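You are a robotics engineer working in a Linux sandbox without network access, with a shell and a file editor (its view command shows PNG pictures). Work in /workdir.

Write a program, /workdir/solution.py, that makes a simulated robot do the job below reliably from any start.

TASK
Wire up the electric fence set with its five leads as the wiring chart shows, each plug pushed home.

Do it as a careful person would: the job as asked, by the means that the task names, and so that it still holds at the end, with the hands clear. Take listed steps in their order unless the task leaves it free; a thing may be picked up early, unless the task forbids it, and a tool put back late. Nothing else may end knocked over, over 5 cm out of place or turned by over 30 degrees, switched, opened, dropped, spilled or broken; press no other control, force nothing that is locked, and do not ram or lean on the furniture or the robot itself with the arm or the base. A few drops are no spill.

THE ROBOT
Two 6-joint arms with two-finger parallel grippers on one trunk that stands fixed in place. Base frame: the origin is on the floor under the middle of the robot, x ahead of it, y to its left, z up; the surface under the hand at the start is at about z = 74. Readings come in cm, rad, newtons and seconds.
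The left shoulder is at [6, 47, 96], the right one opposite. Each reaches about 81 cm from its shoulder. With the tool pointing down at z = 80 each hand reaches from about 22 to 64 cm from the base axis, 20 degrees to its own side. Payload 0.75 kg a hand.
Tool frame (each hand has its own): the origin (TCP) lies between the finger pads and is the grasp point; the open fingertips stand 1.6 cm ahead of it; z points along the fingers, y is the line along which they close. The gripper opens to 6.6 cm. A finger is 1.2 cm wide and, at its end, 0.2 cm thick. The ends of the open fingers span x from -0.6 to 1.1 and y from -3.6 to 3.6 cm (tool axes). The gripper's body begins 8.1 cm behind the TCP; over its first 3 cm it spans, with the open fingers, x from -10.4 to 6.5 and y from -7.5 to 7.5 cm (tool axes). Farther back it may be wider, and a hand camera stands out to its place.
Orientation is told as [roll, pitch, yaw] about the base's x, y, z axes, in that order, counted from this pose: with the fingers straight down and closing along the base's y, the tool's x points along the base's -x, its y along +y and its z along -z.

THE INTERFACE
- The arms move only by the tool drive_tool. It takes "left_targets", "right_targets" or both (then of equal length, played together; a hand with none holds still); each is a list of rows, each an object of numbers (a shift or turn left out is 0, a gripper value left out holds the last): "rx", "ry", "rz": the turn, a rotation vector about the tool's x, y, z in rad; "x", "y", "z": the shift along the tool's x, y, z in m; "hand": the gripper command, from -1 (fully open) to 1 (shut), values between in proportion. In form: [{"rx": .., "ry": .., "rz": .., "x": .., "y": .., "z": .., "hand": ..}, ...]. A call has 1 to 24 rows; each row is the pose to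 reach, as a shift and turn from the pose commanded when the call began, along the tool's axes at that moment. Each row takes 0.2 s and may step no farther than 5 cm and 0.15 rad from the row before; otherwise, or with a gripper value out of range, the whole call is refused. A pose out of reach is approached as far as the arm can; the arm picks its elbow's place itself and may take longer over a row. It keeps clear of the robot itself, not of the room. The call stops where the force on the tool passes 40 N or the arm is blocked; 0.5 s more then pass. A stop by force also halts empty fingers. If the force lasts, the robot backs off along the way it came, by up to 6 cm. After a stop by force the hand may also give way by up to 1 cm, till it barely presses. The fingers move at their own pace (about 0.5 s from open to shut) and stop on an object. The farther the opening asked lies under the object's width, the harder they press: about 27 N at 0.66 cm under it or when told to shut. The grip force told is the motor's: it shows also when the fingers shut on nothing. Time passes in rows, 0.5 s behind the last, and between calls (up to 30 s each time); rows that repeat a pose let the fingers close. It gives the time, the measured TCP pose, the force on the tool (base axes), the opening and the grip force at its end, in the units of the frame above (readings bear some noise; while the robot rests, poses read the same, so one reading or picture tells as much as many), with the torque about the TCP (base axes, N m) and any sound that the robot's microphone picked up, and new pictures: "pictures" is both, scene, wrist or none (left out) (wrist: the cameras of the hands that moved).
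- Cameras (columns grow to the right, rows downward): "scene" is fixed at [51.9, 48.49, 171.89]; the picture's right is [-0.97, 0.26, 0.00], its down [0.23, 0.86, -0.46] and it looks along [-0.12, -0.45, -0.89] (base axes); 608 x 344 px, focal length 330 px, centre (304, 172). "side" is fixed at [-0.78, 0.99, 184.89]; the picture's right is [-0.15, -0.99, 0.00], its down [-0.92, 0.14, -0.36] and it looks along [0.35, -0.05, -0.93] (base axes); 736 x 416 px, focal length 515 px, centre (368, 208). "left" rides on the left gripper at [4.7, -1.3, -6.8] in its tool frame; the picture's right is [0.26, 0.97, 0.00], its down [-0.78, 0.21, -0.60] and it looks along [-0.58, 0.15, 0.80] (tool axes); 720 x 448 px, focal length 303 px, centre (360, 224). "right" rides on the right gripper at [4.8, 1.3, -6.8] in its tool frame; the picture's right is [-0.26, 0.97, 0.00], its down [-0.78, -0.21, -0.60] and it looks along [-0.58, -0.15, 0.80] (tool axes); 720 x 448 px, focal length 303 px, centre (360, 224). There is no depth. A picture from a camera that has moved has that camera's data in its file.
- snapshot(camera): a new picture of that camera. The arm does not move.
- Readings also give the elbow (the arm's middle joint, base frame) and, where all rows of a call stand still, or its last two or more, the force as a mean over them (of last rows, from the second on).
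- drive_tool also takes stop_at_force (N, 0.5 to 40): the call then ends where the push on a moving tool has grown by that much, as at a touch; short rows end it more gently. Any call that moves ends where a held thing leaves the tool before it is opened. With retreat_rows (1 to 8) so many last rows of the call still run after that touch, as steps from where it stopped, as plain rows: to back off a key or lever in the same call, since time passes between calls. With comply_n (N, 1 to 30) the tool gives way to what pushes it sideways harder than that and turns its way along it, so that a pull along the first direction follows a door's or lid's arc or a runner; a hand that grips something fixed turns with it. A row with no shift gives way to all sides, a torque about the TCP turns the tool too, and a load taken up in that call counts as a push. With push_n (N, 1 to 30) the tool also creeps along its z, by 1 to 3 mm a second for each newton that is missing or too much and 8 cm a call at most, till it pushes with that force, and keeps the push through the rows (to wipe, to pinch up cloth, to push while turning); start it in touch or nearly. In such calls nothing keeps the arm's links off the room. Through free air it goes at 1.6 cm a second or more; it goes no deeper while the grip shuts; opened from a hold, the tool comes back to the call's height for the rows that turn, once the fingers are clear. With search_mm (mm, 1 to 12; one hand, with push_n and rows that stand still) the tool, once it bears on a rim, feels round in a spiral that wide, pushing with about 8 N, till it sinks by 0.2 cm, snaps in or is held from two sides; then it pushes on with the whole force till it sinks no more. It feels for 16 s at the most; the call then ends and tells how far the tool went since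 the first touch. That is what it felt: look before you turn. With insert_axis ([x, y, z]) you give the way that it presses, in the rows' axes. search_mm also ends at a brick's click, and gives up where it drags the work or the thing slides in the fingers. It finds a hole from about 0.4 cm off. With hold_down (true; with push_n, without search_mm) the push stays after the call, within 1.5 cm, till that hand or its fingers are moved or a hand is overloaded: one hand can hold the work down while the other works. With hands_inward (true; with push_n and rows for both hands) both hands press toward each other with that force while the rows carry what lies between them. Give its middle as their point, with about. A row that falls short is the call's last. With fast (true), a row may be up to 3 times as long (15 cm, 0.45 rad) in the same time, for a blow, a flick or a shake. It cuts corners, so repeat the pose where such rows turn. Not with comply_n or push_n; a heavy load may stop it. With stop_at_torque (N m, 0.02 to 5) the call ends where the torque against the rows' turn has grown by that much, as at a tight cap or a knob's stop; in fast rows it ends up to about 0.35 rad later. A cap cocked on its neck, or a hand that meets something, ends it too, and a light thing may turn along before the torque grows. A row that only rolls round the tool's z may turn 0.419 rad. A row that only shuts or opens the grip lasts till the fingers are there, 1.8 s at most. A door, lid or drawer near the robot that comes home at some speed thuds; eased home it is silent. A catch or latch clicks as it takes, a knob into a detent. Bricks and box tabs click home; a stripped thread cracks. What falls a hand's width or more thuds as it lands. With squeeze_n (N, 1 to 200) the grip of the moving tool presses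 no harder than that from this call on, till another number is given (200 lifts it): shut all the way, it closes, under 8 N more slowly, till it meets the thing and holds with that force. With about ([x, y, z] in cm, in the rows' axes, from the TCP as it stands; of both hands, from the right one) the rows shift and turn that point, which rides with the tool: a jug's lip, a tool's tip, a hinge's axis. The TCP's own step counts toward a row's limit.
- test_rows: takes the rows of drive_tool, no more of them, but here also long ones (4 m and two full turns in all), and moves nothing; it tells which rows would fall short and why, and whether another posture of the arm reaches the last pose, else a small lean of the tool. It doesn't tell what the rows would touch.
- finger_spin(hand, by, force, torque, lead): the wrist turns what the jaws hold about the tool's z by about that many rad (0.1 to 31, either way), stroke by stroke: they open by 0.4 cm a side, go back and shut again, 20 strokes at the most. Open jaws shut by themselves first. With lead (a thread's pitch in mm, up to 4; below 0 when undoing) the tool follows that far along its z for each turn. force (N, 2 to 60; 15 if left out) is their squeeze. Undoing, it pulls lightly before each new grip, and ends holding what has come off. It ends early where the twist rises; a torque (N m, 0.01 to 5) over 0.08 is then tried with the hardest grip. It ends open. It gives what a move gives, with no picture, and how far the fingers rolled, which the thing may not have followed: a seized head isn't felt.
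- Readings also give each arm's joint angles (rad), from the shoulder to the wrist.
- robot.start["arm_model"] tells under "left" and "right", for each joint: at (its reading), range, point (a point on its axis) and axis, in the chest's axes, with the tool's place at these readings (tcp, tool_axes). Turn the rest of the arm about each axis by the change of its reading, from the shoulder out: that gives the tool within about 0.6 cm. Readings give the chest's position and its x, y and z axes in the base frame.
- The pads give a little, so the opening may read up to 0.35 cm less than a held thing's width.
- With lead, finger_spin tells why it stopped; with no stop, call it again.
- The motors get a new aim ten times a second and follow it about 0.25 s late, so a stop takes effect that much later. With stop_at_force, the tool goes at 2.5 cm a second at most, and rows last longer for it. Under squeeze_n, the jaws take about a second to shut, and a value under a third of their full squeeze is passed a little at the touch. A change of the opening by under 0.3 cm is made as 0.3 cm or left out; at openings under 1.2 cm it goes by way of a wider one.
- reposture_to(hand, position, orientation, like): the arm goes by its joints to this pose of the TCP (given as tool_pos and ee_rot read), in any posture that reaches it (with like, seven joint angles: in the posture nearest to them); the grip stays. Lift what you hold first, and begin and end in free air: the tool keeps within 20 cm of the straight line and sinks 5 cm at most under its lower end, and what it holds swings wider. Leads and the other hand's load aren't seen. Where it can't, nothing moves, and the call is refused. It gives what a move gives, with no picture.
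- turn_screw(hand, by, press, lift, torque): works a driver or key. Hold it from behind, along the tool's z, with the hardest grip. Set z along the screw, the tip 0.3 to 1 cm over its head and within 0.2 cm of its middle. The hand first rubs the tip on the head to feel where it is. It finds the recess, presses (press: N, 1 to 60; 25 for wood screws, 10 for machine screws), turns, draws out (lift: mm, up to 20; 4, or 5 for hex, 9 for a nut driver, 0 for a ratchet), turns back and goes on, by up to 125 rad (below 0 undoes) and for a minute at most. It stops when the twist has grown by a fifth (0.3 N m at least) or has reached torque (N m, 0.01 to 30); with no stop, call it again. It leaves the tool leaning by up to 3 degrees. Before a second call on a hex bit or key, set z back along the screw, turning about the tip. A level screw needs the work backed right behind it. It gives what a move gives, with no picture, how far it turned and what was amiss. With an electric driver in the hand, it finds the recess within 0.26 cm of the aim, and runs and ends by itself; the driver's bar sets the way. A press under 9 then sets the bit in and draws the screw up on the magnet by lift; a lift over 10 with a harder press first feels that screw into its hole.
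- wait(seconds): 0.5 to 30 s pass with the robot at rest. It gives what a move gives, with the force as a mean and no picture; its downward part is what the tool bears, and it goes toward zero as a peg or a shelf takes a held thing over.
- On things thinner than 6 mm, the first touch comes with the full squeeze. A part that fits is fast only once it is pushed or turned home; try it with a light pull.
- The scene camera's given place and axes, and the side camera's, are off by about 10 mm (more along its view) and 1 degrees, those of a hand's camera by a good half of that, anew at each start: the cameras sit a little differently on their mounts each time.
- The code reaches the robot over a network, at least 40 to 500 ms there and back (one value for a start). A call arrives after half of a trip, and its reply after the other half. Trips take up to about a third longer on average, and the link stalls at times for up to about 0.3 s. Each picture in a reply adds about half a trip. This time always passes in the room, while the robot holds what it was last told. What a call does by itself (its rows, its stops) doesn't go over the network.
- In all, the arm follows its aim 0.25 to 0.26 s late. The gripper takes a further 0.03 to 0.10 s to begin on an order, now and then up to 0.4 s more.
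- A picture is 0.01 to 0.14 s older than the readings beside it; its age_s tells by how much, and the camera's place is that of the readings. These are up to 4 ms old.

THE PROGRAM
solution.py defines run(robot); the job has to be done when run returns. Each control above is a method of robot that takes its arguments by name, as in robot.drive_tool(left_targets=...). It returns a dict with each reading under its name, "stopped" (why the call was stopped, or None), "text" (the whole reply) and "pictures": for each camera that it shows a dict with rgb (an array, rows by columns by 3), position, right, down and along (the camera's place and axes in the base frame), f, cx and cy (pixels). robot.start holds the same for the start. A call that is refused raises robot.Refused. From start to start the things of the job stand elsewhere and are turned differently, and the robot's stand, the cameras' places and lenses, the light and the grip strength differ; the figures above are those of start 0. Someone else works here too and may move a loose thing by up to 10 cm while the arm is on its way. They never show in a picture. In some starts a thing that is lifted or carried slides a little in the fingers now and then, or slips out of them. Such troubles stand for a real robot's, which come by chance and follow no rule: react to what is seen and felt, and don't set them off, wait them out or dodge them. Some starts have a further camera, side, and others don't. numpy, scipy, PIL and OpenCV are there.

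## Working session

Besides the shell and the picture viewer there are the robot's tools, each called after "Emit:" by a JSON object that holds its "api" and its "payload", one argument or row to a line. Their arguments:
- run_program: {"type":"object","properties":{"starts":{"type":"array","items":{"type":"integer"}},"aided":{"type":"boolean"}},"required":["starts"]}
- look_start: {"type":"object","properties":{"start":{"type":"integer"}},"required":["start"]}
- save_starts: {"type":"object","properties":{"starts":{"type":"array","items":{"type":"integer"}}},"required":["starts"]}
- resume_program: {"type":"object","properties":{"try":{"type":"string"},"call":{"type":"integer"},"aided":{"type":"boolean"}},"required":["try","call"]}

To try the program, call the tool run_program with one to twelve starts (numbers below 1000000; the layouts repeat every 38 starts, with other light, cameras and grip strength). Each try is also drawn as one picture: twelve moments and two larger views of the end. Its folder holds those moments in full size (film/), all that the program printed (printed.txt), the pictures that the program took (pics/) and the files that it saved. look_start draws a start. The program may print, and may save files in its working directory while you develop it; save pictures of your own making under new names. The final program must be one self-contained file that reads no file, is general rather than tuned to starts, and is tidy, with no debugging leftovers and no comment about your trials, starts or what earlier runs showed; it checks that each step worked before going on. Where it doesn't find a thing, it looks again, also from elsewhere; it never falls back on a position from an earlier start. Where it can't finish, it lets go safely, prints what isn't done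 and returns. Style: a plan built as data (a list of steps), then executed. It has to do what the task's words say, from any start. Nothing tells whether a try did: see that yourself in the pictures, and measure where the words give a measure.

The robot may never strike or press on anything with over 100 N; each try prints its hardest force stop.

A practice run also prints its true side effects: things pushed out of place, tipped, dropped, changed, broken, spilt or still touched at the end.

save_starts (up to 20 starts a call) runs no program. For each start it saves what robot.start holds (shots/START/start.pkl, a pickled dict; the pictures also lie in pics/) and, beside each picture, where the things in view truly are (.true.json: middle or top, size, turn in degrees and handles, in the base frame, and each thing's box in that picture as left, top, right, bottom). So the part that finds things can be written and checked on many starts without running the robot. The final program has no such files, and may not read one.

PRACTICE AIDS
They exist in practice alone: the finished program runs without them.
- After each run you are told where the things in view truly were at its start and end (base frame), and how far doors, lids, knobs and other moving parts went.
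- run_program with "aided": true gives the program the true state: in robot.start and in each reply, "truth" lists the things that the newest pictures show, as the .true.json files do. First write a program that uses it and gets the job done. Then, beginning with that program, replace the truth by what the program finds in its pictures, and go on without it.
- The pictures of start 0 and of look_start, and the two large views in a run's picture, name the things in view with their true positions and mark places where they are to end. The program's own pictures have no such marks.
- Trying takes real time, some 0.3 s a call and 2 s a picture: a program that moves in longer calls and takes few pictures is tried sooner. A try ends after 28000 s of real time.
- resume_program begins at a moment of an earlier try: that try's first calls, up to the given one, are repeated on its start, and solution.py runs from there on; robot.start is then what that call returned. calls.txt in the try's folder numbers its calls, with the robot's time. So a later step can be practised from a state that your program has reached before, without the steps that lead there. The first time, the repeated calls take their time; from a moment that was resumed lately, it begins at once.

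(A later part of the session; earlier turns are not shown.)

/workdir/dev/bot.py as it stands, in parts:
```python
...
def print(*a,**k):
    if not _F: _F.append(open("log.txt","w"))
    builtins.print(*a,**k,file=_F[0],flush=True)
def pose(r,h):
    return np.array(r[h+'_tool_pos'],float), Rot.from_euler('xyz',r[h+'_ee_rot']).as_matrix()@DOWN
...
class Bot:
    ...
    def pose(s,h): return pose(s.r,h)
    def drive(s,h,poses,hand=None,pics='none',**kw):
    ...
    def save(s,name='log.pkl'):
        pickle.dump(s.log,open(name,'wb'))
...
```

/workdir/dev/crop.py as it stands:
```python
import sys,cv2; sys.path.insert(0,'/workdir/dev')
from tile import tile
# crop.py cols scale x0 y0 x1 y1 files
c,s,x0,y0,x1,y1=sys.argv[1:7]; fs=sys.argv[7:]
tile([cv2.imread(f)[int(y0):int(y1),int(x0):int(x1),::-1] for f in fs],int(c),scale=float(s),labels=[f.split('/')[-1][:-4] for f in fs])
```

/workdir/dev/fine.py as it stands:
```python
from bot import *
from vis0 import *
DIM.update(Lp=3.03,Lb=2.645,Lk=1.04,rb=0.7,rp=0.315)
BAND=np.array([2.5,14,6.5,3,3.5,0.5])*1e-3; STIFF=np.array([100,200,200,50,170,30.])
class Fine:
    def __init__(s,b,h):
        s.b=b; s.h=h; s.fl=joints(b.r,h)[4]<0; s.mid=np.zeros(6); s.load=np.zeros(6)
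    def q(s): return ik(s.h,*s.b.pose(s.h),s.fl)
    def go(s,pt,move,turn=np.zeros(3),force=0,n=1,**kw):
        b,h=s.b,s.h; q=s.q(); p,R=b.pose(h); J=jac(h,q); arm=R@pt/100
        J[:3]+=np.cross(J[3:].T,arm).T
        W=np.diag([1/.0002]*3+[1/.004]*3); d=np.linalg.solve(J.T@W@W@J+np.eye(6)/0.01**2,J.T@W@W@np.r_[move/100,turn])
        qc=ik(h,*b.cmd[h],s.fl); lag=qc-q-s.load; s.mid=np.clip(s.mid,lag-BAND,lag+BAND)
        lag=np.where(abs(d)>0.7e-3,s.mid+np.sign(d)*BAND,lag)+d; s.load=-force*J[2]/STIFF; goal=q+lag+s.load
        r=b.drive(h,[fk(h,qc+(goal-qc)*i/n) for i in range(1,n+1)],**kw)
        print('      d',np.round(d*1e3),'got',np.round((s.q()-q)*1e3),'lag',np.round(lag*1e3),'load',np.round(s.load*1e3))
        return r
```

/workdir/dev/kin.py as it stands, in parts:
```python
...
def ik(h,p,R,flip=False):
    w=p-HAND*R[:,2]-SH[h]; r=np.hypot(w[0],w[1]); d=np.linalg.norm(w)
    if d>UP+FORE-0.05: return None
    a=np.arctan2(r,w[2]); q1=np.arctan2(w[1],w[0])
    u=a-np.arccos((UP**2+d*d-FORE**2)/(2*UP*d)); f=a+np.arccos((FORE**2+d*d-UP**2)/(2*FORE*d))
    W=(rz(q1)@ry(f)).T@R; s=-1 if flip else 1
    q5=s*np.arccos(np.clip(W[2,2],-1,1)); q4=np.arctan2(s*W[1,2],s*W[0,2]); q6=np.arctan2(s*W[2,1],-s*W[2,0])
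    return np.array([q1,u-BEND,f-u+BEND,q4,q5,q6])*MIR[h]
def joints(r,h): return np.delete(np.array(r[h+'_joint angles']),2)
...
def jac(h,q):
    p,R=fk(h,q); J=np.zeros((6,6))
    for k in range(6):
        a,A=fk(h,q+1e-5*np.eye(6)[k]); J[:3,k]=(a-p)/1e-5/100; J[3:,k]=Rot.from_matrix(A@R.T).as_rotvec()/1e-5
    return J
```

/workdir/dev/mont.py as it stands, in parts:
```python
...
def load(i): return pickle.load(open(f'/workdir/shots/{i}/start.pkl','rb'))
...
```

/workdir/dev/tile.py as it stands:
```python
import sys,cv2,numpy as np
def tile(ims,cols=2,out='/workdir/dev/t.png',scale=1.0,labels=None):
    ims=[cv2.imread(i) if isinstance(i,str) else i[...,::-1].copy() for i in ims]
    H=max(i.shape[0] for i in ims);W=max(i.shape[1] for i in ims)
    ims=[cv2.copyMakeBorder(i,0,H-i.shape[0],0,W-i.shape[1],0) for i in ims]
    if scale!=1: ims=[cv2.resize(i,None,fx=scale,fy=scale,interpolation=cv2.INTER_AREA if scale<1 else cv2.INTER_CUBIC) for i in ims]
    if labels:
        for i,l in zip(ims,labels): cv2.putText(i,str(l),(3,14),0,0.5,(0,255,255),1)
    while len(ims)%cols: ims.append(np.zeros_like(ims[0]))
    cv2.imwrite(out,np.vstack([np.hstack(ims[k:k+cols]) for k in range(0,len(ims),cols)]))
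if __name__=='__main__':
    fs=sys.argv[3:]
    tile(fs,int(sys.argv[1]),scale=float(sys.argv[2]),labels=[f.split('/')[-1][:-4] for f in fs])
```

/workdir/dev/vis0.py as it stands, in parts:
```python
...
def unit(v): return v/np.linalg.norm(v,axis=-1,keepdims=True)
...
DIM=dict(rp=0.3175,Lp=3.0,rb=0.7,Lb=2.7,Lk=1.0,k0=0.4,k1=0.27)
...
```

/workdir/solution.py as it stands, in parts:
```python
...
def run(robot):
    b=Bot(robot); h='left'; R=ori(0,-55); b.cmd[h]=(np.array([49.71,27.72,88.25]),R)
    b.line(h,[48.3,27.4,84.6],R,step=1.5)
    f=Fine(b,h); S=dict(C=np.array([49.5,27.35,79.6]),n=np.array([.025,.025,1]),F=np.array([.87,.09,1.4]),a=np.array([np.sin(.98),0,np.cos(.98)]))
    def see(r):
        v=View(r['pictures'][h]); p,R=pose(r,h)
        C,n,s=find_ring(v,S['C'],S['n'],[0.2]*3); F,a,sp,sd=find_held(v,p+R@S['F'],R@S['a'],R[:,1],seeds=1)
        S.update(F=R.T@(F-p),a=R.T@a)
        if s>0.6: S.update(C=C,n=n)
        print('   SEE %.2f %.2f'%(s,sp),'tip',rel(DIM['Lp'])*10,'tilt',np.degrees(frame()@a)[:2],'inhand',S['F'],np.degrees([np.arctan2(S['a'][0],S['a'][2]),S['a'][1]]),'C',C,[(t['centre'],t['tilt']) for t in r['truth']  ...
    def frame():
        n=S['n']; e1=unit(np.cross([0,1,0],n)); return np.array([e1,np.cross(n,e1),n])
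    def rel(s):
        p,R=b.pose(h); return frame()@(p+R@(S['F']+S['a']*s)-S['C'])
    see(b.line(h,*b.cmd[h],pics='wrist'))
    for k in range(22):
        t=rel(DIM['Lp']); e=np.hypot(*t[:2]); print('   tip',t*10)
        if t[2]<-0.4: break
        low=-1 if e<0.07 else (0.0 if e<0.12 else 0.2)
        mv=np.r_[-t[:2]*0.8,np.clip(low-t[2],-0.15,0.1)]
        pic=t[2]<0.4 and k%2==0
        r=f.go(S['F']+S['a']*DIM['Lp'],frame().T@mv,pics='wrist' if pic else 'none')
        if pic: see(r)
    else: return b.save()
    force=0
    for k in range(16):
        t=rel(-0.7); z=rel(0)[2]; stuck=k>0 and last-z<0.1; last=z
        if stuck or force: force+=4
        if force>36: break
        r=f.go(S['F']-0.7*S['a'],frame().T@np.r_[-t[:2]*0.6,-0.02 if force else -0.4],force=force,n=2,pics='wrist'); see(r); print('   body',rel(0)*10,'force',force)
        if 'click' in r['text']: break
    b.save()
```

```bash
cd /workdir; d=$(ls -d runs/* | tail -1); echo $d; sed -e 's/real=[0-9.]* //; s/ stop=None//; s/ q=\[[^]]*\]//; s/left n=. cmd=[^]]*]//; s/rot=[^]]*]//; s/  */ /g' $d/log.txt | cut -c1-260
```

```text
runs/014_start0
[1] t=28.6 err=[ 0.3 -0.27 0.69] F=[2.6, -0.1, 2.5] w=1.26 g=27.1
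[2] t=29.4 err=[ 0.26 -0.25 0.65] F=[2.0, -0.6, 2.7] w=1.26 g=27.3
 SEE 0.94 0.73 tip [-2.43 -1.76 11.5 ] tilt [0.4 0.03] inhand [0.83 0.08 1.5 ] [56.66 -0.82] C [49.49 27.28 79.53] [([50.0, 27.3, 84.5], 1)]
 tip [-2.43 -1.76 11.5 ]
[3] t=30.8 err=[-0.29 -0.11 0.32] F=[-5.4, 3.7, 1.2] w=1.26 g=26.9
 d [-6. 6. -4. -5. -1. 1.] got [ 1. 9. -2. 1. 2. -0.] lag [ -8. 20. -9. -13. -4. 9.] load [-0. -0. -0. -0. 0. 0.]
 tip [-2.73 -1.34 8.17]
[4] t=31.6 err=[-0.35 -0.14 0.28] F=[-4.3, 2.8, 2.6] w=1.26 g=27.1
 d [-6. 7. -6. -5. -2. 1.] got [ -6. 10. -2. -19. -2. 13.] lag [-15. 21. -13. -18. -8. 10.] load [-0. -0. -0. -0. 0. -0.]
 tip [-1.44 -0.31 5.02]
[5] t=32.5 err=[-0.42 -0.13 0.25] F=[-4.1, 2.7, 2.9] w=1.26 g=27.3
 d [-2. 6. -4. -3. -0. 2.] got [-2. 8. -2. -8. 1. 9.] lag [-11. 20. -15. -8. -6. 0.] load [ 0. -0. -0. -0. 0. -0.]
 tip [-0.95 -0.14 2.32]
[6] t=33.3 err=[-0.29 -0.14 0.34] F=[-5.5, 3.8, 2.9] w=1.26 g=26.8
 d [-1. 6. -3. -2. 0. 2.] got [ -2. 7. -10. 10. -3. -15.] lag [-11. 20. -17. -8. -6. -6.] load [ 0. -0. -0. -0. 0. -0.]
 tip [ 0.94 -0.25 1.05]
[7] t=34.1 err=[ 0.07 -0.2 0.64] F=[-2.7, 1.7, 6.2] w=1.26 g=27.1
 d [ 1. 2. 2. -1. 1. 2.] got [-0. 1. -0. -7. 0. 5.] lag [ -4. 16. 1. -18. 2. 12.] load [ 0. -0. -0. -0. 0. -0.]
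 SEE 0.80 0.70 tip [ 1.57 -0.65 0.86] tilt [0.14 0.9 ] inhand [0.79 0.13 1.49] [56.43 -0.63] C [49.49 27.33 79.59] [([50.3, 27.4, 83.5], 1)]
 tip [ 1.57 -0.65 0.86]
[8] t=35.5 err=[-0.09 -0.08 -0.73] F=[3.3, -2.3, -1.8] w=1.26 g=26.4
 d [ 1. -5. 5. 1. 0. -0.] got [ 3. 1. -1. 8. 5. -4.] lag [ -3. -19. 7. -10. 2. 6.] load [-0. -0. -0. -0. 0. -0.]
 tip [ 1.55 -0.79 1.17]
[9] t=36.4 err=[ 0.02 -0.16 -0.78] F=[5.0, -3.6, -3.0] w=1.26 g=27.2
 d [ 1. -5. 5. 1. 0. -0.] got [ -2. -2. 4. -10. -2. 6.] lag [ -5. -25. 13. -11. -2. 9.] load [ 0. -0. -0. -0. 0. -0.]
 SEE 0.79 0.70 tip [ 0.88 -0.6 0.78] tilt [0.13 0.88] inhand [0.79 0.11 1.5 ] [56.49 -0.67] C [49.51 27.33 79.62] [([50.3, 27.4, 83.5], 1)]
 tip [ 0.88 -0.6 0.78]
[10] t=37.8 err=[ 0. -0.15 -0.77] F=[5.0, -3.8, -2.6] w=1.26 g=26.8
 d [ 0. 1. 2. -1. 1. 2.] got [ 1. -0. 1. 3. 2. -0.] lag [ -2. -22. 12. -8. 2. 6.] load [-0. -0. -0. -0. 0. -0.]
 tip [ 0.48 -0.38 0.68]
[11] t=38.6 err=[ 0.19 -0.34 0.55] F=[1.0, -1.2, 2.1] w=1.26 g=27.0
 d [ 0. 3. 0. -1. 1. 3.] got [-0. -0. 4. -8. 1. 12.] lag [ -3. 9. 11. -11. 3. 9.] load [ 0. -0. -0. -0. 0. -0.]
 SEE 0.78 0.71 tip [-1.91 -0.48 -0.27] tilt [-0.68 0.59] inhand [0.92 0.14 1.43] [57.45 -0.86] C [49.49 27.37 79.58] [([50.2, 27.4, 83.4], 1)]
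 tip [-1.91 -0.48 -0.27]
[12] t=40.2 err=[-0.29 -0.22 0.22] F=[-7.6, 2.3, 2.2] w=1.26 g=26.7
 d [-3. -1. -3. -1. -2. -3.] got [ -0. 0. -1. 8. -3. -17.] lag [-11. 8. -5. -10. -7. -5.] load [ 0. -0. -0. -0. 0. -0.]
 tip [-2.27 0.24 -0.77]
[13] t=41.1 err=[-0.42 -0.21 0.14] F=[-9.1, 3.8, 4.8] w=1.26 g=27.2
 d [-3. 0. -5. -0. -2. -3.] got [-1. -0. -1. -4. -2. 2.] lag [-14. 8. -9. -19. -8. 8.] load [-0. -0. -0. -0. 0. -0.]
 SEE 0.76 0.71 tip [-1.45 0.21 -0.48] tilt [-0.51 1.23] inhand [0.86 0.13 1.44] [56.94 -0.59] C [49.51 27.36 79.61] [([50.2, 27.4, 83.4], 2)]
 tip [-1.45 0.21 -0.48]
[14] t=42.5 err=[-0.71 -0.03 -1.22] F=[-6.7, 0.0, 0.2] w=1.26 g=27.4
 d [-2. -1. -3. 0. -2. -2.] got [-4. -1. -1. -7. -7. 1.] lag [-14. -20. -11. -15. -7. 4.] load [ 0. -0. -0. -0. 0. -0.]
 tip [-0.84 0. -0.28]
[15] t=43.3 err=[-0.75 -0.07 -1.17] F=[-6.4, 0.7, -2.1] w=1.26 g=27.4
 d [-1. 0. -2. -0. -1. -1.] got [-1. -1. -1. 3. -3. -3.] lag [-14. -19. -12. -8. -6. 1.] load [-0. -0. -0. -0. 0. -0.]
 SEE 0.77 0.71 tip [-2. 0.1 -0.32] tilt [-2.58 1.24] inhand [0.9 0.14 1.4 ] [58.82 -0.48] C [49.49 27.35 79.61] [([50.2, 27.4, 83.4], 2)]
 tip [-2. 0.1 -0.32]
[16] t=44.7 err=[-0.66 0.11 -1.14] F=[-1.6, 1.7, -3.1] w=1.26 g=26.6
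 d [-3. -0. -4. -0. -2. -3.] got [-6. 0. -3. -4. 1. 1.] lag [-16. -18. -15. -12. -8. 1.] load [-0. -0. -0. -0. 0. -0.]
 tip [0.35 1.69 0.8 ]
[17] t=45.5 err=[-0.5 0.31 -1.19] F=[-1.4, -0.5, -3.1] w=1.26 g=27.2
 d [ 3. -2. -0. 3. 0. -2.] got [ -1. -1. -4. 9. -1. -10.] lag [ -5. -21. -12. -5. -8. -2.] load [-0. -0. -0. -0. 0. -0.]
 SEE 0.83 0.72 tip [2.65 2.31 1.99] tilt [-2.03 1.53] inhand [0.79 0.14 1.47] [58.31 -0.2 ] C [49.5 27.3 79.64] [([50.6, 27.6, 83.6], 2)]
 tip [2.65 2.31 1.99]
[18] t=47.0 err=[-0.03 0.07 -0.9 ] F=[4.6, -3.5, -3.8] w=1.26 g=27.2
 d [ 7. -2. 3. 4. 3. 1.] got [ 1. -0. -1. -5. -1. 6.] lag [ 3. -23. 5. -4. 1. 10.] load [-0. -0. -0. -0. 0. -0.]
 tip [2.92 1. 2.58]
[19] t=47.8 err=[-0.12 0.02 -1.01] F=[4.0, -2.6, -3.9] w=1.26 g=27.2
 d [ 5. -2. 5. 2. 3. 2.] got [ 6. -1. 7. -3. -1. 10.] lag [ 7. -24. 10. 4. 5. 7.] load [ 0. -0. -0. -0. 0. -0.]
 SEE 0.79 0.73 tip [-0.09 -0.71 0.74] tilt [-1.8 1.23] inhand [0.83 0.14 1.5 ] [58.11 -0.11] C [49.47 27.33 79.59] [([50.3, 27.3, 83.5], 2)]
 tip [-0.09 -0.71 0.74]
[20] t=49.4 err=[ 0.01 -0.26 0.35] F=[0.0, 0.1, 1.1] w=1.26 g=27.6
 d [-1. 2. 0. -1. 0. 1.] got [ 2. 1. 0. 9. 8. -2.] lag [-4. 7. 3. -1. 6. -1.] load [-0. -0. -0. -0. 0. -0.]
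 tip [0.03 0.48 0.99]
[21] t=50.2 err=[-0.28 0.07 0.14] F=[-2.7, 2.6, 1.5] w=1.26 g=27.1
 d [ 1. 5. -2. -1. 1. 2.] got [ 1. -1. 0. -5. 0. -2.] lag [ -0. 11. -9. -11. 6. 4.] load [-0. -0. -0. -0. 0. -0.]
 SEE 0.82 0.71 tip [-0.27 -0.36 1.58] tilt [-1.82 1.44] inhand [0.82 0.14 1.46] [58.31 -0.18] C [49.48 27.33 79.61] [([50.3, 27.4, 83.6], 2)]
 tip [-0.27 -0.36 1.58]
[22] t=51.6 err=[-0.25 0.01 0.24] F=[-3.0, 2.5, 2.8] w=1.26 g=27.2
 d [-1. 4. -1. -2. 1. 2.] got [ 1. 3. -1. -10. 3. 11.] lag [ -2. 16. -11. -13. 7. 9.] load [ 0. -0. -0. -0. 0. -0.]
 tip [ 0.52 -1.26 1.3 ]
[23] t=52.4 err=[-0.18 -0.24 -0.8 ] F=[4.2, -2.2, -3.6] w=1.26 g=27.0
 d [-1. -4. 3. -0. -0. -1.] got [ 0. 1. -0. 11. 2. -6.] lag [ -8. -19. 7. -3. 3. -3.] load [-0. -0. -0. -0. 0. -0.]
 SEE 0.79 0.71 tip [ 0.13 -0.12 0.92] tilt [-1.75 1.3 ] inhand [0.81 0.12 1.45] [58.26 -0.15] C [49.49 27.32 79.62] [([50.3, 27.4, 83.5], 2)]
 tip [ 0.13 -0.12 0.92]
[24] t=53.8 err=[-0.24 -0.23 0.27] F=[-2.5, 1.7, 3.1] w=1.26 g=27.1
 d [ 0. 4. -1. -1. 1. 2.] got [ -0. 3. 0. -17. 9. 16.] lag [ -8. 12. -7. -15. 7. 6.] load [-0. -0. -0. -0. 0. -0.]
```

```bash
cd /workdir; ls runs/014_start0/pics/*png | tr '\n' ' '; python dev/crop.py 5 5 360 30 450 130 runs/014_start0/pics/0{23,28,30,32,34,36,38,40,42,44}_left.png 2>&1 | tail -1; python - <<'E'
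import pickle
L=pickle.load(open('runs/006_start0/log.pkl','rb'))
for h,r,c in L:
    print([ (t['centre'],t['tilt'],t['yaw'],t['foot_top_z']) for t in r.get('truth',[]) if 'yellow jack' in t['name']][:1])
E
```

```text
runs/014_start0/pics/022_left.png runs/014_start0/pics/022_scene.png runs/014_start0/pics/024_left.png runs/014_start0/pics/030_left.png runs/014_start0/pics/032_left.png runs/014_start0/pics/035_left.png runs/014_start0/pics/037_left.png runs/014_start0/pics/039_left.png runs/014_start0/pics/042_left.png runs/014_start0/pics/044_left.png runs/014_start0/pics/047_left.png runs/014_start0/pics/049_left.png TypeError: 'NoneType' object is not subscriptable
[([50.8, 27.6, 85.5], 1, -78.0, [82.2, 88.8])]
[([50.7, 27.6, 84.9], 1, -78.0, [81.6, 88.2])]
[([51.1, 27.3, 82.8], 23, -80.0, [79.4, 86.2])]
[([50.6, 27.3, 82.9], 13, -92.0, [79.4, 86.3])]
[([50.6, 27.3, 82.9], 13, -92.0, [79.4, 86.3])]
[([50.6, 27.3, 82.9], 13, -92.0, [79.4, 86.3])]
```

```bash
cd /workdir; python dev/crop.py 5 4 355 25 455 135 runs/014_start0/pics/0{24,30,32,35,37,39,42,44,47,49}_left.png
```

```text
(no output)
```

View /workdir/dev/t.png

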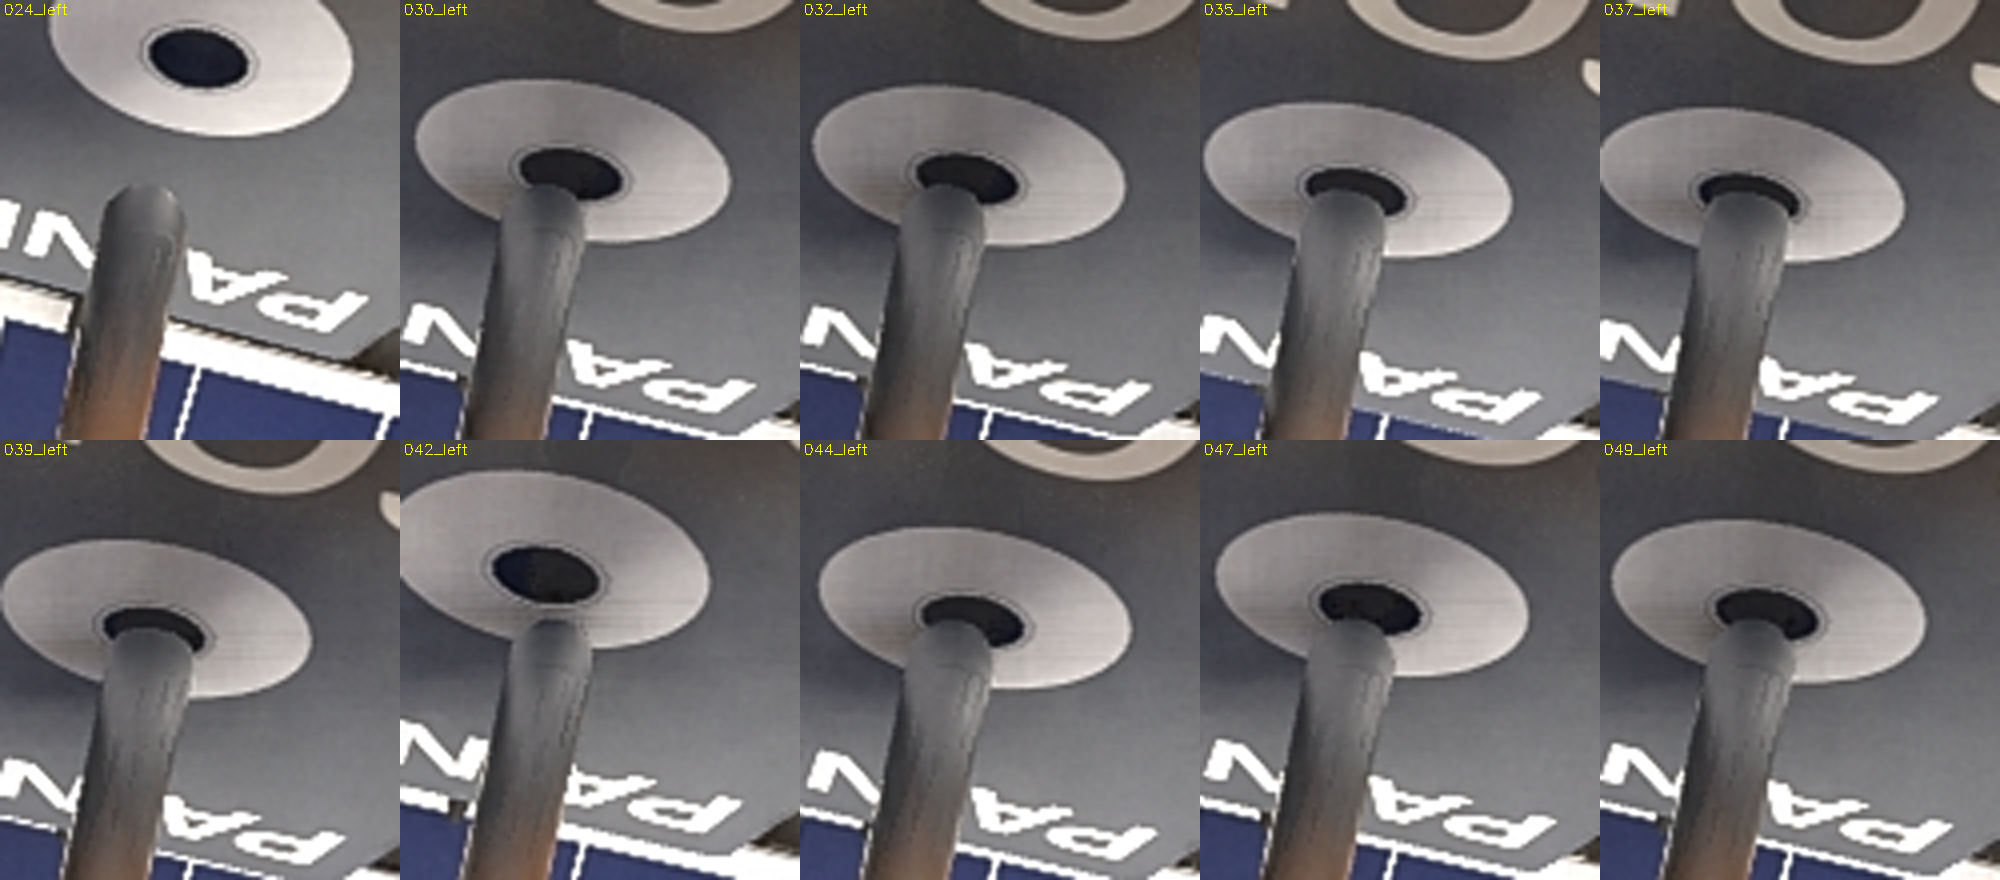

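```bash
cd /workdir; sed -i 's/^DIM.update(Lp=3.03,Lb=2.645,Lk=1.04,rb=0.7,rp=0.315)/DIM.update(Lp=3.03,Lb=2.645,Lk=1.04,rb=0.7,rp=0.315); RING.update(Ro=1.1,Rd=0.365,dz=0.035)/' dev/fine.py
python - <<'E'
s=open('/workdir/solution.py').read()
s=s.replace("C=np.array([49.5,27.35,79.6])","C=np.array([49.1,27.3,79.75])").replace("[48.3,27.4,84.6]","[47.8,27.4,84.8]")
s=s.replace("""        t=rel(DIM['Lp']); e=np.hypot(*t[:2]); print('   tip',t*10)
        if t[2]<-0.4: break
        low=-1 if e<0.07 else (0.0 if e<0.12 else 0.2)
        mv=np.r_[-t[:2]*0.8,np.clip(low-t[2],-0.15,0.1)]
        pic=t[2]<0.4 and k%2==0
""","""        t=rel(DIM['Lp']); print('   tip',t*10); t[0]+=0.06; e=np.hypot(*t[:2])
        if t[2]<-0.5 or deep>4: break
        low=-1 if e<0.08 or t[2]<0.1 else 0.25; deep+=t[2]<0.1
        mv=np.r_[-t[:2]*0.8,np.clip(low-t[2],-0.15,0.0)]
        pic=t[2]<0.2
""").replace("    for k in range(22):","    deep=0\n    for k in range(22):").replace("    else: return b.save()","    if t[2]>-0.5: return b.save()")
s=s.replace("S.update(F=R.T@(F-p),a=R.T@a)\n","""print('   raw',R.T@(F-p),np.degrees(np.arctan2(*(R.T@a)[[0,2]])))
        if 'seen' not in S: S.update(F=R.T@(F-p),a=R.T@a,seen=1)\n""")
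open('/workdir/solution.py','w').write(s)
E
cat > dev/lg.sh <<'E'
d=$(ls -d /workdir/runs/* | tail -1); echo $d; sed -e 's/real=[0-9.]* //; s/ stop=None//; s/ q=\[[^]]*\]//; s/left n=. cmd=[^]]*]//; s/rot=[^]]*]//; s/  */ /g' $d/log.txt | cut -c1-260
E
```

```text
(no output)
```

Emit:
{"api": "resume_program", "payload": {
  "try": "005_start0",
  "call": 16,
  "aided": true
}}

```text
start 0: the program ran to its end; ended at 59 s after 23 calls; force stops 0; side effects: fence yellow lead a is still touched; picture: runs/015_start0/film.png
truly, at the start (base frame, cm): yellow lead middle [39.0, 19.0, 74.3]; yellow jack plug middle [41.3, 36.5, 74.7], turned 172.0 degrees; yellow jack plug middle [36.7, 1.5, 74.7], turned 172.0 degrees; blue lead middle [43.2, 21.0, 74.3]; blue jack plug middle [45.6, 38.7, 74.7], turned 174.0 degrees; blue jack plug middle [42.0, 3.4, 74.7], turned 174.0 degrees; black lead middle [29.2, -7.1, 74.3]; black jack plug middle [29.1, 7.1, 74.7], turned -180.0 degrees; black jack plug middle [29.3, -21.3, 74.7], turned -180.0 degrees; red lead middle [25.7, -21.3, 74.3]; red jack plug middle [22.8, -3.8, 74.7], turned -171.0 degrees; red jack plug middle [28.6, -38.7, 74.7], turned -171.0 degrees; green lead middle [42.4, -37.1, 74.3]; green jack plug middle [42.1, -19.4, 74.7], turned -179.0 degrees; green jack plug middle [42.7, -54.8, 74.7], turned -179.0 degrees; wiring chart middle [75.1, -20.2, 87.4], turned -91.0 degrees
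truly, at the end (base frame, cm): yellow lead middle [46.7, 18.0, 82.4]; yellow jack plug middle [50.1, 27.5, 81.8], turned -84.0 degrees; yellow jack plug middle [37.9, 6.2, 74.7], turned 103.0 degrees; blue lead middle [43.2, 21.0, 74.3]; blue jack plug middle [45.6, 38.7, 74.7], turned 174.0 degrees; blue jack plug middle [42.0, 3.4, 74.7], turned 174.0 degrees; black lead middle [29.2, -7.1, 74.3]; black jack plug middle [29.1, 7.1, 74.7], turned -180.0 degrees; black jack plug middle [29.3, -21.3, 74.7], turned -180.0 degrees; red lead middle [25.7, -21.3, 74.3]; red jack plug middle [22.8, -3.8, 74.7], turned -171.0 degrees; red jack plug middle [28.6, -38.7, 74.7], turned -171.0 degrees; green lead middle [42.4, -37.1, 74.3]; green jack plug middle [42.1, -19.4, 74.7], turned -179.0 degrees; green jack plug middle [42.7, -54.8, 74.7], turned -179.0 degrees; wiring chart middle [75.1, -20.2, 87.4], turned -91.0 degrees
```

```bash
sh /workdir/dev/lg.sh | grep -v ' got '
```

```text
/workdir/runs/015_start0
[1] t=28.6 err=[ 0.27 -0.25 0.75] F=[2.6, -0.1, 2.6] w=1.26 g=27.1
[2] t=29.4 err=[ 0.25 -0.27 0.67] F=[1.0, -0.7, 2.4] w=1.26 g=26.9
 raw [0.81 0.11 1.48] 56.669886201931604
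 SEE 0.94 0.73 tip [-3.65 -1.12 11.59] tilt [0.28 0.02] inhand [0.81 0.11 1.48] [56.67 -0.8 ] C [49.09 27.24 79.77] [([49.4, 27.3, 84.8], 1)]
 tip [-3.65 -1.12 11.59]
[3] t=31.0 err=[-0.24 -0.1 0.3 ] F=[-4.3, 1.6, 2.9] w=1.26 g=27.3
 tip [-3.14 -1.66 7.96]
[4] t=31.8 err=[-0.36 -0.09 0.25] F=[-4.7, 1.6, 1.9] w=1.26 g=27.2
 tip [-2.79 0.31 4.2 ]
[5] t=32.6 err=[-0.34 -0.08 0.31] F=[-5.0, 2.7, 2.7] w=1.26 g=26.8
 tip [-0.92 -0.09 2.02]
[6] t=33.5 err=[-0.27 -0.14 0.29] F=[-4.9, 3.2, 1.9] w=1.26 g=27.1
 tip [ 0.14 -0.73 -0.08]
[7] t=34.3 err=[ 0.07 -0.46 0.59] F=[1.2, 0.1, 3.1] w=1.26 g=27.2
 raw [0.79 0.13 1.52] 55.98986875449309
 SEE 0.69 0.72 tip [ 0.56 -1.51 -1.91] tilt [0.47 0.8 ] inhand [0.81 0.11 1.48] [56.67 -0.8 ] C [49.13 27.29 79.77] [([49.9, 27.3, 83.4], 1)]
 tip [ 0.56 -1.51 -1.91]
[8] t=35.7 err=[ 0.17 -0.43 0.75] F=[-0.5, 0.6, 2.8] w=1.26 g=27.3
 raw [0.81 0.13 1.52] 56.57723438820893
 SEE 0.67 0.67 tip [ 0.83 -0.39 -2.94] tilt [-0.22 0.91] inhand [0.81 0.11 1.48] [56.67 -0.8 ] C [49.09 27.32 79.75] [([49.9, 27.4, 83.2], 1)]
 tip [ 0.83 -0.39 -2.94]
[9] t=37.1 err=[ 0.35 -0.37 0.82] F=[2.6, 1.0, 3.4] w=1.26 g=26.5
 raw [0.8 0.14 1.49] 56.64819284002039
 SEE 0.67 0.67 tip [ 1.06 0.08 -4.26] tilt [-0.23 0.94] inhand [0.81 0.11 1.48] [56.67 -0.8 ] C [49.11 27.3 79.77] [([49.9, 27.4, 83.2], 2)]
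 tip [ 1.06 0.08 -4.26]
[10] t=38.6 err=[ 0.44 -0.32 0.93] F=[5.1, -0.4, 3.4] w=1.28 g=27.4
 raw [0.77 0.13 1.49] 56.041300996029946
 SEE 0.67 0.67 tip [ 1.03 0.4 -5.24] tilt [0.47 0.93] inhand [0.81 0.11 1.48] [56.67 -0.8 ] C [49.08 27.32 79.77] [([49.9, 27.4, 83.1], 2)]
 tip [ 1.03 0.4 -5.24]
[11] t=40.1 err=[ 0.39 -0.31 1.01] F=[4.9, 0.2, 4.1] w=1.26 g=27.0
 raw [0.68 0.14 1.64] 50.91014001858494
 SEE 0.66 0.65 tip [-0.14 0.72 -7.77] tilt [5.55 2.04] inhand [0.81 0.11 1.48] [56.67 -0.8 ] C [49.11 27.32 79.76] [([49.8, 27.4, 82.8], 4)]
 body [-0.03 0.06 22.52] force 0
[12] t=41.7 err=[ 0.03 -0.07 0.83] F=[-4.6, 3.8, 7.2] w=1.26 g=27.0
 raw [0.72 0.14 1.61] 51.52529350416157
 SEE 0.65 0.64 tip [ -0.3 0.4 -10.01] tilt [4.8 1.82] inhand [0.81 0.11 1.48] [56.67 -0.8 ] C [49.14 27.33 79.76] [([49.8, 27.4, 82.6], 4)]
 body [-0.12 -0.32 20.28] force 0
[13] t=43.3 err=[ 0.09 -0.1 1.11] F=[-8.4, 4.4, 12.3] w=1.26 g=26.7
 raw [0.72 0.14 1.56] 52.885699867605936
 SEE 0.64 0.60 tip [ 0.34 0.27 -11.16] tilt [3.58 2.09] inhand [0.81 0.11 1.48] [56.67 -0.8 ] C [49.14 27.34 79.76] [([49.9, 27.4, 82.5], 4)]
 body [ 0.44 -0.42 19.14] force 0
[14] t=44.9 err=[ 0.14 -0.15 1.31] F=[-8.2, 5.4, 13.3] w=1.26 g=26.8
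 raw [0.79 0.14 1.52] 55.32323700705269
 SEE 0.64 0.60 tip [ 0.85 0.08 -12.04] tilt [1.48 2.06] inhand [0.81 0.11 1.48] [56.67 -0.8 ] C [49.15 27.34 79.71] [([49.9, 27.4, 82.4], 3)]
 body [ 0.78 -0.63 18.25] force 0
[15] t=46.5 err=[ 0.93 -0.67 2.05] F=[4.5, -1.4, 12.3] w=1.26 g=27.2
 raw [0.78 0.11 1.49] 55.67602563032676
 SEE 0.62 0.60 tip [ 1.1 0.55 -14.43] tilt [1.04 1.89] inhand [0.81 0.11 1.48] [56.67 -0.8 ] C [49.17 27.33 79.72] [([49.9, 27.4, 82.1], 3)]
 body [ 1.08 -0.11 15.87] force 4
[16] t=48.1 err=[ 1.26 -0.86 2.55] F=[10.8, -2.8, 13.1] w=1.28 g=27.2
 raw [0.74 0.15 1.6 ] 53.60009123045016
 SEE 0.63 0.60 tip [ 0.93 0.42 -14.78] tilt [3.12 1.98] inhand [0.81 0.11 1.48] [56.67 -0.8 ] C [49.14 27.37 79.72] [([49.9, 27.4, 82.1], 3)]
 body [ 0.9 -0.22 15.51] force 8
[17] t=49.7 err=[ 1.69 -1.12 3.17] F=[12.8, -5.3, 16.1] w=1.26 g=27.3
 raw [0.71 0.15 1.64] 52.30773196161278
 SEE 0.61 0.59 tip [ 0.85 0.63 -14.84] tilt [4.45 1.82] inhand [0.81 0.11 1.48] [56.67 -0.8 ] C [49.15 27.36 79.71] [([49.9, 27.4, 82.1], 3)]
 body [ 0.8 -0.11 15.45] force 12
[18] t=51.2 err=[ 2.05 -1.35 3.76] F=[18.2, -5.2, 18.0] w=1.28 g=26.9
 raw [0.67 0.13 1.67] 51.64085423484385
 SEE 0.62 0.59 tip [ 0.54 0.96 -15.19] tilt [5.1 1.29] inhand [0.81 0.11 1.48] [56.67 -0.8 ] C [49.14 27.36 79.71] [([49.9, 27.4, 82.1], 3)]
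 body [ 0.5 0.22 15.1 ] force 16
[19] t=52.8 err=[ 2.42 -1.57 4.33] F=[20.7, -6.4, 21.6] w=1.28 g=27.1
 raw [0.65 0.14 1.65] 51.34652308171759
 SEE 0.62 0.59 tip [ 0.45 1.04 -15.53] tilt [5.42 1.27] inhand [0.81 0.11 1.48] [56.67 -0.8 ] C [49.14 27.36 79.72] [([49.9, 27.5, 82.1], 3)]
 body [ 0.4 0.27 14.76] force 20
[20] t=54.4 err=[ 2.8 -1.81 4.91] F=[22.2, -9.2, 24.1] w=1.28 g=27.3
 raw [0.64 0.13 1.65] 51.456618022298265
 SEE 0.62 0.59 tip [ 0.4 1.21 -15.6 ] tilt [5.56 1.15] inhand [0.81 0.11 1.48] [56.67 -0.8 ] C [49.14 27.36 79.7 ] [([49.9, 27.5, 82.1], 3)]
 body [ 0.21 0.41 14.69] force 24
[21] t=55.9 err=[ 3.09 -2.02 5.41] F=[22.0, -8.3, 24.9] w=1.28 g=27.3
 raw [0.52 0.13 1.69] 50.60935816827355
 SEE 0.61 0.59 tip [ -0.41 1.42 -16.34] tilt [6.23 1.12] inhand [0.81 0.11 1.48] [56.67 -0.8 ] C [49.12 27.38 79.7 ] [([49.9, 27.5, 82.1], 3)]
 body [-0.5 0.63 13.95] force 28
[22] t=57.5 err=[ 2.44 -2.16 5.24] F=[-6.9, 2.8, 8.4] w=0.0 g=20.5 stop=stopped in row 1 (left hand): the held thing left the tool; the commanded pose is now the measured one
 ['stopped in row 1 (left hand): the held thing left the tool; the commanded pose is now the measured one']
 raw [ 1.06 -0.23 1.07] 51.37775190365177
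 SEE 0.56 0.12 tip [ -9.94 2.23 -27.61] tilt [3.8 4.23] inhand [0.81 0.11 1.48] [56.67 -0.8 ] C [49.16 27.41 79.72] [([50.1, 27.5, 81.8], 1)]
 body [-9.15 0.84 2.65] force 32
[23] t=59.1 err=[ 0.1 -0.46 1.83] F=[-23.7, 6.5, 26.3] w=0.0 g=21.5
 raw [ 1.01 -0.22 1.06] 50.77457634481696
 SEE 0.55 0.10 tip [ -9.37 2.38 -28.09] tilt [4.47 4.88] inhand [0.81 0.11 1.48] [56.67 -0.8 ] C [49.22 27.45 79.71] [([50.1, 27.5, 81.8], 1)]
 body [-8.62 1. 2.17] force 36
```

```bash
cd /workdir; cat > dev/b7.py <<'E'
import sys; sys.path.insert(0,'/workdir/dev')
from kin import *; from bot import pose,rv
import pickle
np.set_printoptions(precision=2,suppress=True,linewidth=200)
L=[x for x in pickle.load(open(f'runs/{sys.argv[1]}/log.pkl','rb')) if x[2] is not None]
for h,r,c in L:
    q=joints(r,h); J=jac(h,q); W=np.r_[r[h+'_wrist_force'],r[h+'_ft_torque']]
    print(np.round((ik(h,*c,q[4]<0)-q)*1e3),-J.T@W,W)
print(J)
E
python dev/b7.py 015_start0; cat runs/015_start0/calls.txt | tail -25 | tr '\n' ';'; python dev/tile.py 3 0.7 $(ls runs/015_start0/pics/*left.png | tail -n +8 | awk 'NR%2==1')
```

```text
[ -1.  12.  12. -15.   5.  12.] [ 0.4   1.31  1.44  0.24 -0.39  0.  ] [ 2.6  -0.1   2.6  -0.05  0.16 -0.08]
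[ -1.  10.  12. -13.   5.  12.] [-0.19  1.09  1.02  0.23 -0.12  0.02] [ 1.   -0.7   2.4  -0.04  0.19 -0.09]
[ -7.   8.  -3. -18.  -6.  10.] [-0.12  0.87 -0.74 -0.17 -0.25 -0.02] [-4.3   1.6   2.9   0.02 -0.05  0.06]
[ -9.  10.  -8. -11.  -5.   7.] [-0.19  0.36 -1.16 -0.25 -0.08 -0.02] [-4.7   1.6   1.9   0.02 -0.05  0.07]
[-11.  11.  -7. -14.  -6.   6.] [ 0.16  0.6  -1.28 -0.26 -0.26  0.03] [-5.    2.7   2.7   0.04 -0.05  0.01]
[ -9.   8.  -3. -20.  -5.  13.] [ 0.41  0.25 -1.55 -0.34 -0.29  0.02] [-4.9   3.2   1.9   0.05 -0.12  0.03]
[-7.  8.  8. -6. -1.  0.] [ 0.18  1.43  1.11  0.2  -0.33  0.01] [ 1.2   0.1   3.1  -0.06  0.18 -0.1 ]
[-6. 11.  9. -9.  0.  4.] [ 0.08  1.1   0.42  0.04 -0.17 -0.04] [-0.5   0.6   2.8  -0.1   0.19 -0.08]
[-3. 12. 12. -4.  2.  3.] [ 0.91  1.71  1.49  0.15 -0.74 -0.02] [ 2.6   1.    3.4  -0.05  0.07 -0.03]
[-0. 12. 10.  2. -3. -3.] [ 0.7   2.27  2.76  0.49 -0.91 -0.04] [ 5.1  -0.4   3.4  -0.15 -0.12 -0.14]
[-2. 16. 10. -7. -2.  3.] [ 0.98  2.44  2.65  0.39 -1.02 -0.05] [ 4.9   0.2   4.1  -0.11 -0.03 -0.07]
[ -1.  19.  -2. -10.   1.  10.] [ 0.66  2.36 -0.41 -0.18 -0.79  0.06] [-4.6   3.8   7.2   0.04  0.19 -0.04]
[-3. 25. -2. -6. -3.  5.] [ 0.16  4.21 -0.32 -0.16 -1.12  0.04] [-8.4   4.4  12.3   0.02  0.28 -0.04]
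[ -3.  30.  -3. -13.  -2.  10.] [ 0.64  4.67 -0.16 -0.18 -1.48  0.04] [-8.2   5.4  13.3   0.02  0.18 -0.03]
[ -3.  30.  19.  -3. -12.   3.] [ 0.28  6.25  5.07  0.84 -1.92 -0.11] [ 4.5  -1.4  12.3  -0.14  0.07 -0.01]
[ -0.  36.  25.   8. -12.  -4.] [ 0.81  7.67  7.75  1.36 -2.62 -0.16] [10.8  -2.8  13.1  -0.28 -0.17 -0.13]
[  0.  45.  32.  15. -15.  -5.] [ 0.3   9.46  9.74  1.75 -3.13 -0.18] [12.8  -5.3  16.1  -0.2  -0.23  0.02]
[  1.  53.  37.  21. -20.  -6.] [ 1.17 10.93 11.89  2.16 -3.78 -0.15] [18.2  -5.2  18.   -0.32 -0.19 -0.21]
[  2.  63.  43.  23. -25.  -5.] [ 1.17 12.93 13.89  2.54 -4.43 -0.16] [20.7  -6.4  21.6  -0.31 -0.2  -0.18]
[  2.  72.  49.  30. -28.  -7.] [ 0.37 14.56 15.76  2.95 -4.79 -0.21] [22.2  -9.2  24.1  -0.31 -0.32 -0.09]
[  1.  80.  53.  32. -32.  -4.] [ 0.69 14.87 15.73  3.02 -5.14 -0.08] [22.   -8.3  24.9  -0.18 -0.47 -0.13]
[-11.  89.  34.  22. -31.   5.] [-0.21  2.62 -0.69 -0.15 -0.69  0.04] [-6.9   2.8   8.4   0.04  0.1  -0.01]
[ -9.  40. -11.   9. -12. -12.] [-1.76  8.43 -2.   -0.42 -2.11  0.  ] [-23.7    6.5   26.3    0.15  -0.05   0.2 ]
[[-0.2  -0.12 -0.3  -0.04  0.1   0.  ]
 [-0.42  0.09  0.24  0.1   0.1   0.  ]
 [ 0.   -0.45 -0.26 -0.05  0.14  0.  ]
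 [ 0.    0.62  0.62 -0.35  0.3  -0.81]
 [-0.    0.79  0.79  0.28 -0.87 -0.02]
 [-1.   -0.   -0.    0.89  0.39  0.59]]
15 26.4 s drive_tool;16 27.2 s drive_tool;17 28.6 s drive_tool;18 29.4 s drive_tool;19 31.0 s drive_tool;20 31.8 s drive_tool;21 32.6 s drive_tool;22 33.5 s drive_tool;23 34.3 s drive_tool;24 35.7 s drive_tool;25 37.1 s drive_tool;26 38.6 s drive_tool;27 40.1 s drive_tool;28 41.7 s drive_tool;29 43.3 s drive_tool;30 44.9 s drive_tool;31 46.5 s drive_tool;32 48.1 s drive_tool;33 49.7 s drive_tool;34 51.2 s drive_tool;35 52.8 s drive_tool;36 54.4 s drive_tool;37 55.9 s drive_tool;38 57.5 s drive_tool;39 59.1 s drive_tool;
```

View /workdir/dev/t.png

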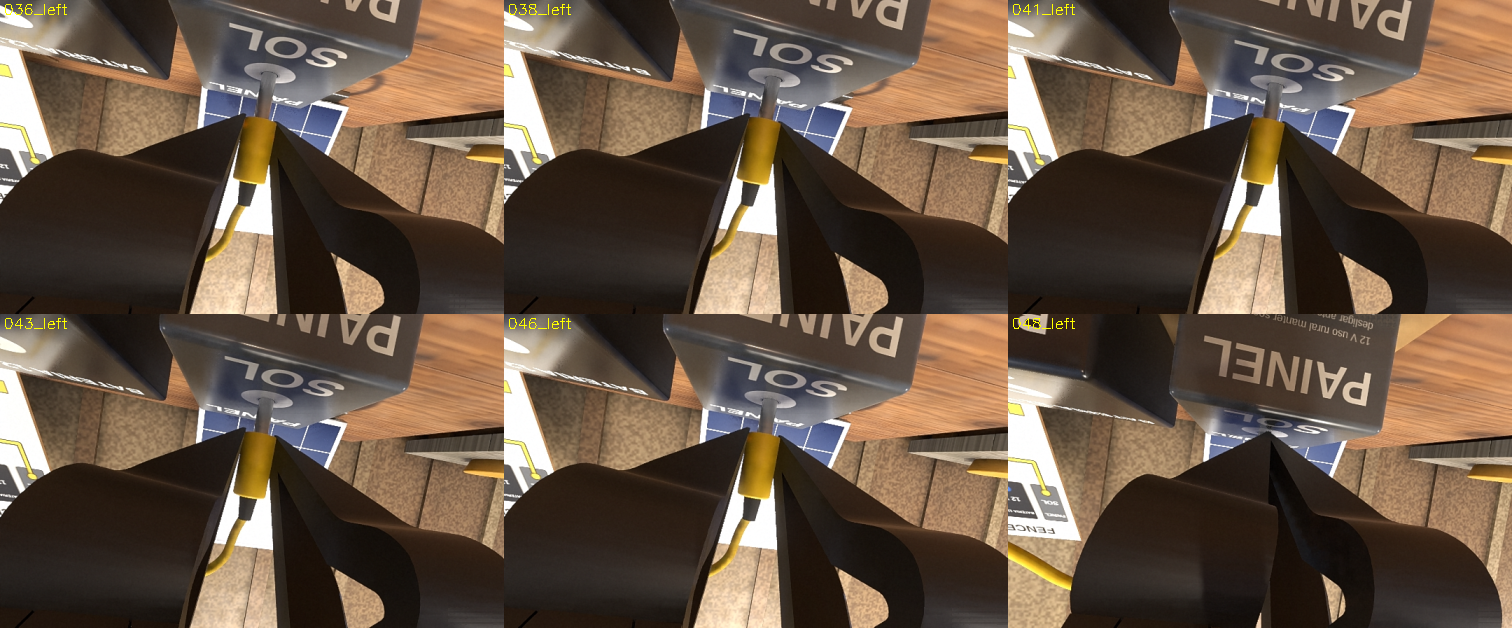

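```bash
cd /workdir; cat > solution.py <<'E'
import sys; sys.path.insert(0,'/workdir/dev')
from fine import *
def run(robot):
    b=Bot(robot); h='left'; b.cmd[h]=pickle.load(open('/workdir/runs/015_start0/log.pkl','rb'))[9][2]
    S=dict(C=np.array([49.11,27.32,79.77]),n=np.array([.025,.025,1]),F=np.array([.81,.11,1.48]),a=np.array([np.sin(.985),-0.014,np.cos(.985)]))
    def frame():
        n=unit(S['n']); e1=unit(np.cross([0,1,0],n)); return np.array([e1,np.cross(n,e1),n])
    def rel(s):
        p,R=b.pose(h); return frame()@(p+R@(S['F']+S['a']*s)-S['C'])
    def rep(r): print('   body',rel(0)*10,'T',r[h+'_ft_torque'],[(t['centre'],t['tilt']) for t in r['truth'] if 'yellow jack' in t['name']][:1])
    for F in (6,10,15,20,25):
        p,R=b.cmd[h]
        r=b.drive(h,[(p,R)]*15,push_n=F,comply_n=1,insert_axis=(R.T@-unit(S['n'])).tolist(),pics='wrist'); rep(r)
        if 'click' in r['text'] or r['stopped']: break
    b.save()
E
```

```text
(no output)
```

Emit:
{"api": "resume_program", "payload": {
  "try": "015_start0",
  "call": 26,
  "aided": true
}}

```text
start 0: the program ran to its end; ended at 57 s after 5 calls; force stops 0; side effects: fence yellow lead a is still touched; picture: runs/016_start0/film.png
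truly, at the start (base frame, cm): yellow lead middle [39.0, 19.0, 74.3]; yellow jack plug middle [41.3, 36.5, 74.7], turned 172.0 degrees; yellow jack plug middle [36.7, 1.5, 74.7], turned 172.0 degrees; blue lead middle [43.2, 21.0, 74.3]; blue jack plug middle [45.6, 38.7, 74.7], turned 174.0 degrees; blue jack plug middle [42.0, 3.4, 74.7], turned 174.0 degrees; black lead middle [29.2, -7.1, 74.3]; black jack plug middle [29.1, 7.1, 74.7], turned -180.0 degrees; black jack plug middle [29.3, -21.3, 74.7], turned -180.0 degrees; red lead middle [25.7, -21.3, 74.3]; red jack plug middle [22.8, -3.8, 74.7], turned -171.0 degrees; red jack plug middle [28.6, -38.7, 74.7], turned -171.0 degrees; green lead middle [42.4, -37.1, 74.3]; green jack plug middle [42.1, -19.4, 74.7], turned -179.0 degrees; green jack plug middle [42.7, -54.8, 74.7], turned -179.0 degrees; wiring chart middle [75.1, -20.2, 87.4], turned -91.0 degrees
truly, at the end (base frame, cm): yellow lead middle [46.5, 17.7, 82.0]; yellow jack plug middle [50.0, 27.5, 80.8], turned -80.0 degrees; yellow jack plug middle [37.5, 5.8, 74.7], turned 98.0 degrees; blue lead middle [43.2, 21.0, 74.3]; blue jack plug middle [45.6, 38.7, 74.7], turned 174.0 degrees; blue jack plug middle [42.0, 3.4, 74.7], turned 174.0 degrees; black lead middle [29.2, -7.1, 74.3]; black jack plug middle [29.1, 7.1, 74.7], turned -180.0 degrees; black jack plug middle [29.3, -21.3, 74.7], turned -180.0 degrees; red lead middle [25.7, -21.3, 74.3]; red jack plug middle [22.8, -3.8, 74.7], turned -171.0 degrees; red jack plug middle [28.6, -38.7, 74.7], turned -171.0 degrees; green lead middle [42.4, -37.1, 74.3]; green jack plug middle [42.1, -19.4, 74.7], turned -179.0 degrees; green jack plug middle [42.7, -54.8, 74.7], turned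 -179.0 degrees; wiring chart middle [75.1, -20.2, 87.4], turned -91.0 degrees
```

```bash
d=$(ls -d /workdir/runs/* | tail -1); cut -c1-400 $d/log.txt
```

```text
[1] t=42.3 real=8.1 left n=15 cmd=[48.06 27.57 82.85] err=[ 0.38 -0.35  0.36] rot=[-0.18 -1.09  0.14] F=[-0.5, 0.9, 8.8] w=1.26 g=27.0 q=[ 0.65  0.43  2.19 -2.07  0.61  2.56] stop=None
   body [ 0.27 -0.13 19.3 ] T [0.09, -0.07, 0.1] [([49.8, 27.4, 82.5], 4)]
[2] t=46.0 real=7.2 left n=15 cmd=[48.44 27.22 83.21] err=[ 0.05  0.   -0.1 ] rot=[-0.43 -0.11  0.08] F=[-4.0, 3.2, 12.5] w=1.26 g=27.3 q=[ 0.65  0.44  2.19 -2.08  0.61  2.57] stop=None
   body [ 0.82 -0.21 18.32] T [0.02, 0.1, -0.03] [([49.9, 27.4, 82.4], 4)]
[3] t=49.6 real=8.2 left n=15 cmd=[48.49 27.22 83.11] err=[ 0.11  0.06 -0.88] rot=[-0.78 -0.69  0.36] F=[-3.9, 3.2, 16.6] w=1.26 g=27.0 q=[ 0.65  0.47  2.19 -2.14  0.64  2.65] stop=None
   body [2.31 0.45 9.64] T [-0.03, 0.23, 0.02] [([50.0, 27.4, 81.6], 1)]
[4] t=53.4 real=8.9 left n=15 cmd=[48.6  27.28 82.23] err=[-0.02  0.1  -0.86] rot=[-0.72 -1.74  0.28] F=[6.8, 0.8, 19.9] w=1.26 g=26.6 q=[ 0.65  0.51  2.2  -2.22  0.69  2.75] stop=None
   body [2.77 1.51 1.3 ] T [-0.06, 0.17, 0.08] [([50.0, 27.5, 80.8], 1)]
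[5] t=57.0 real=7.0 left n=15 cmd=[48.58 27.38 81.37] err=[-0.02  0.03 -0.1 ] rot=[-0.31 -1.91 -0.06] F=[0.0, 4.6, 31.1] w=1.26 g=26.6 q=[ 0.66  0.52  2.21 -2.25  0.74  2.8 ] stop=None
   body [3.08 1.74 0.58] T [0.13, 0.25, 0.02] [([50.0, 27.5, 80.8], 1)]
```

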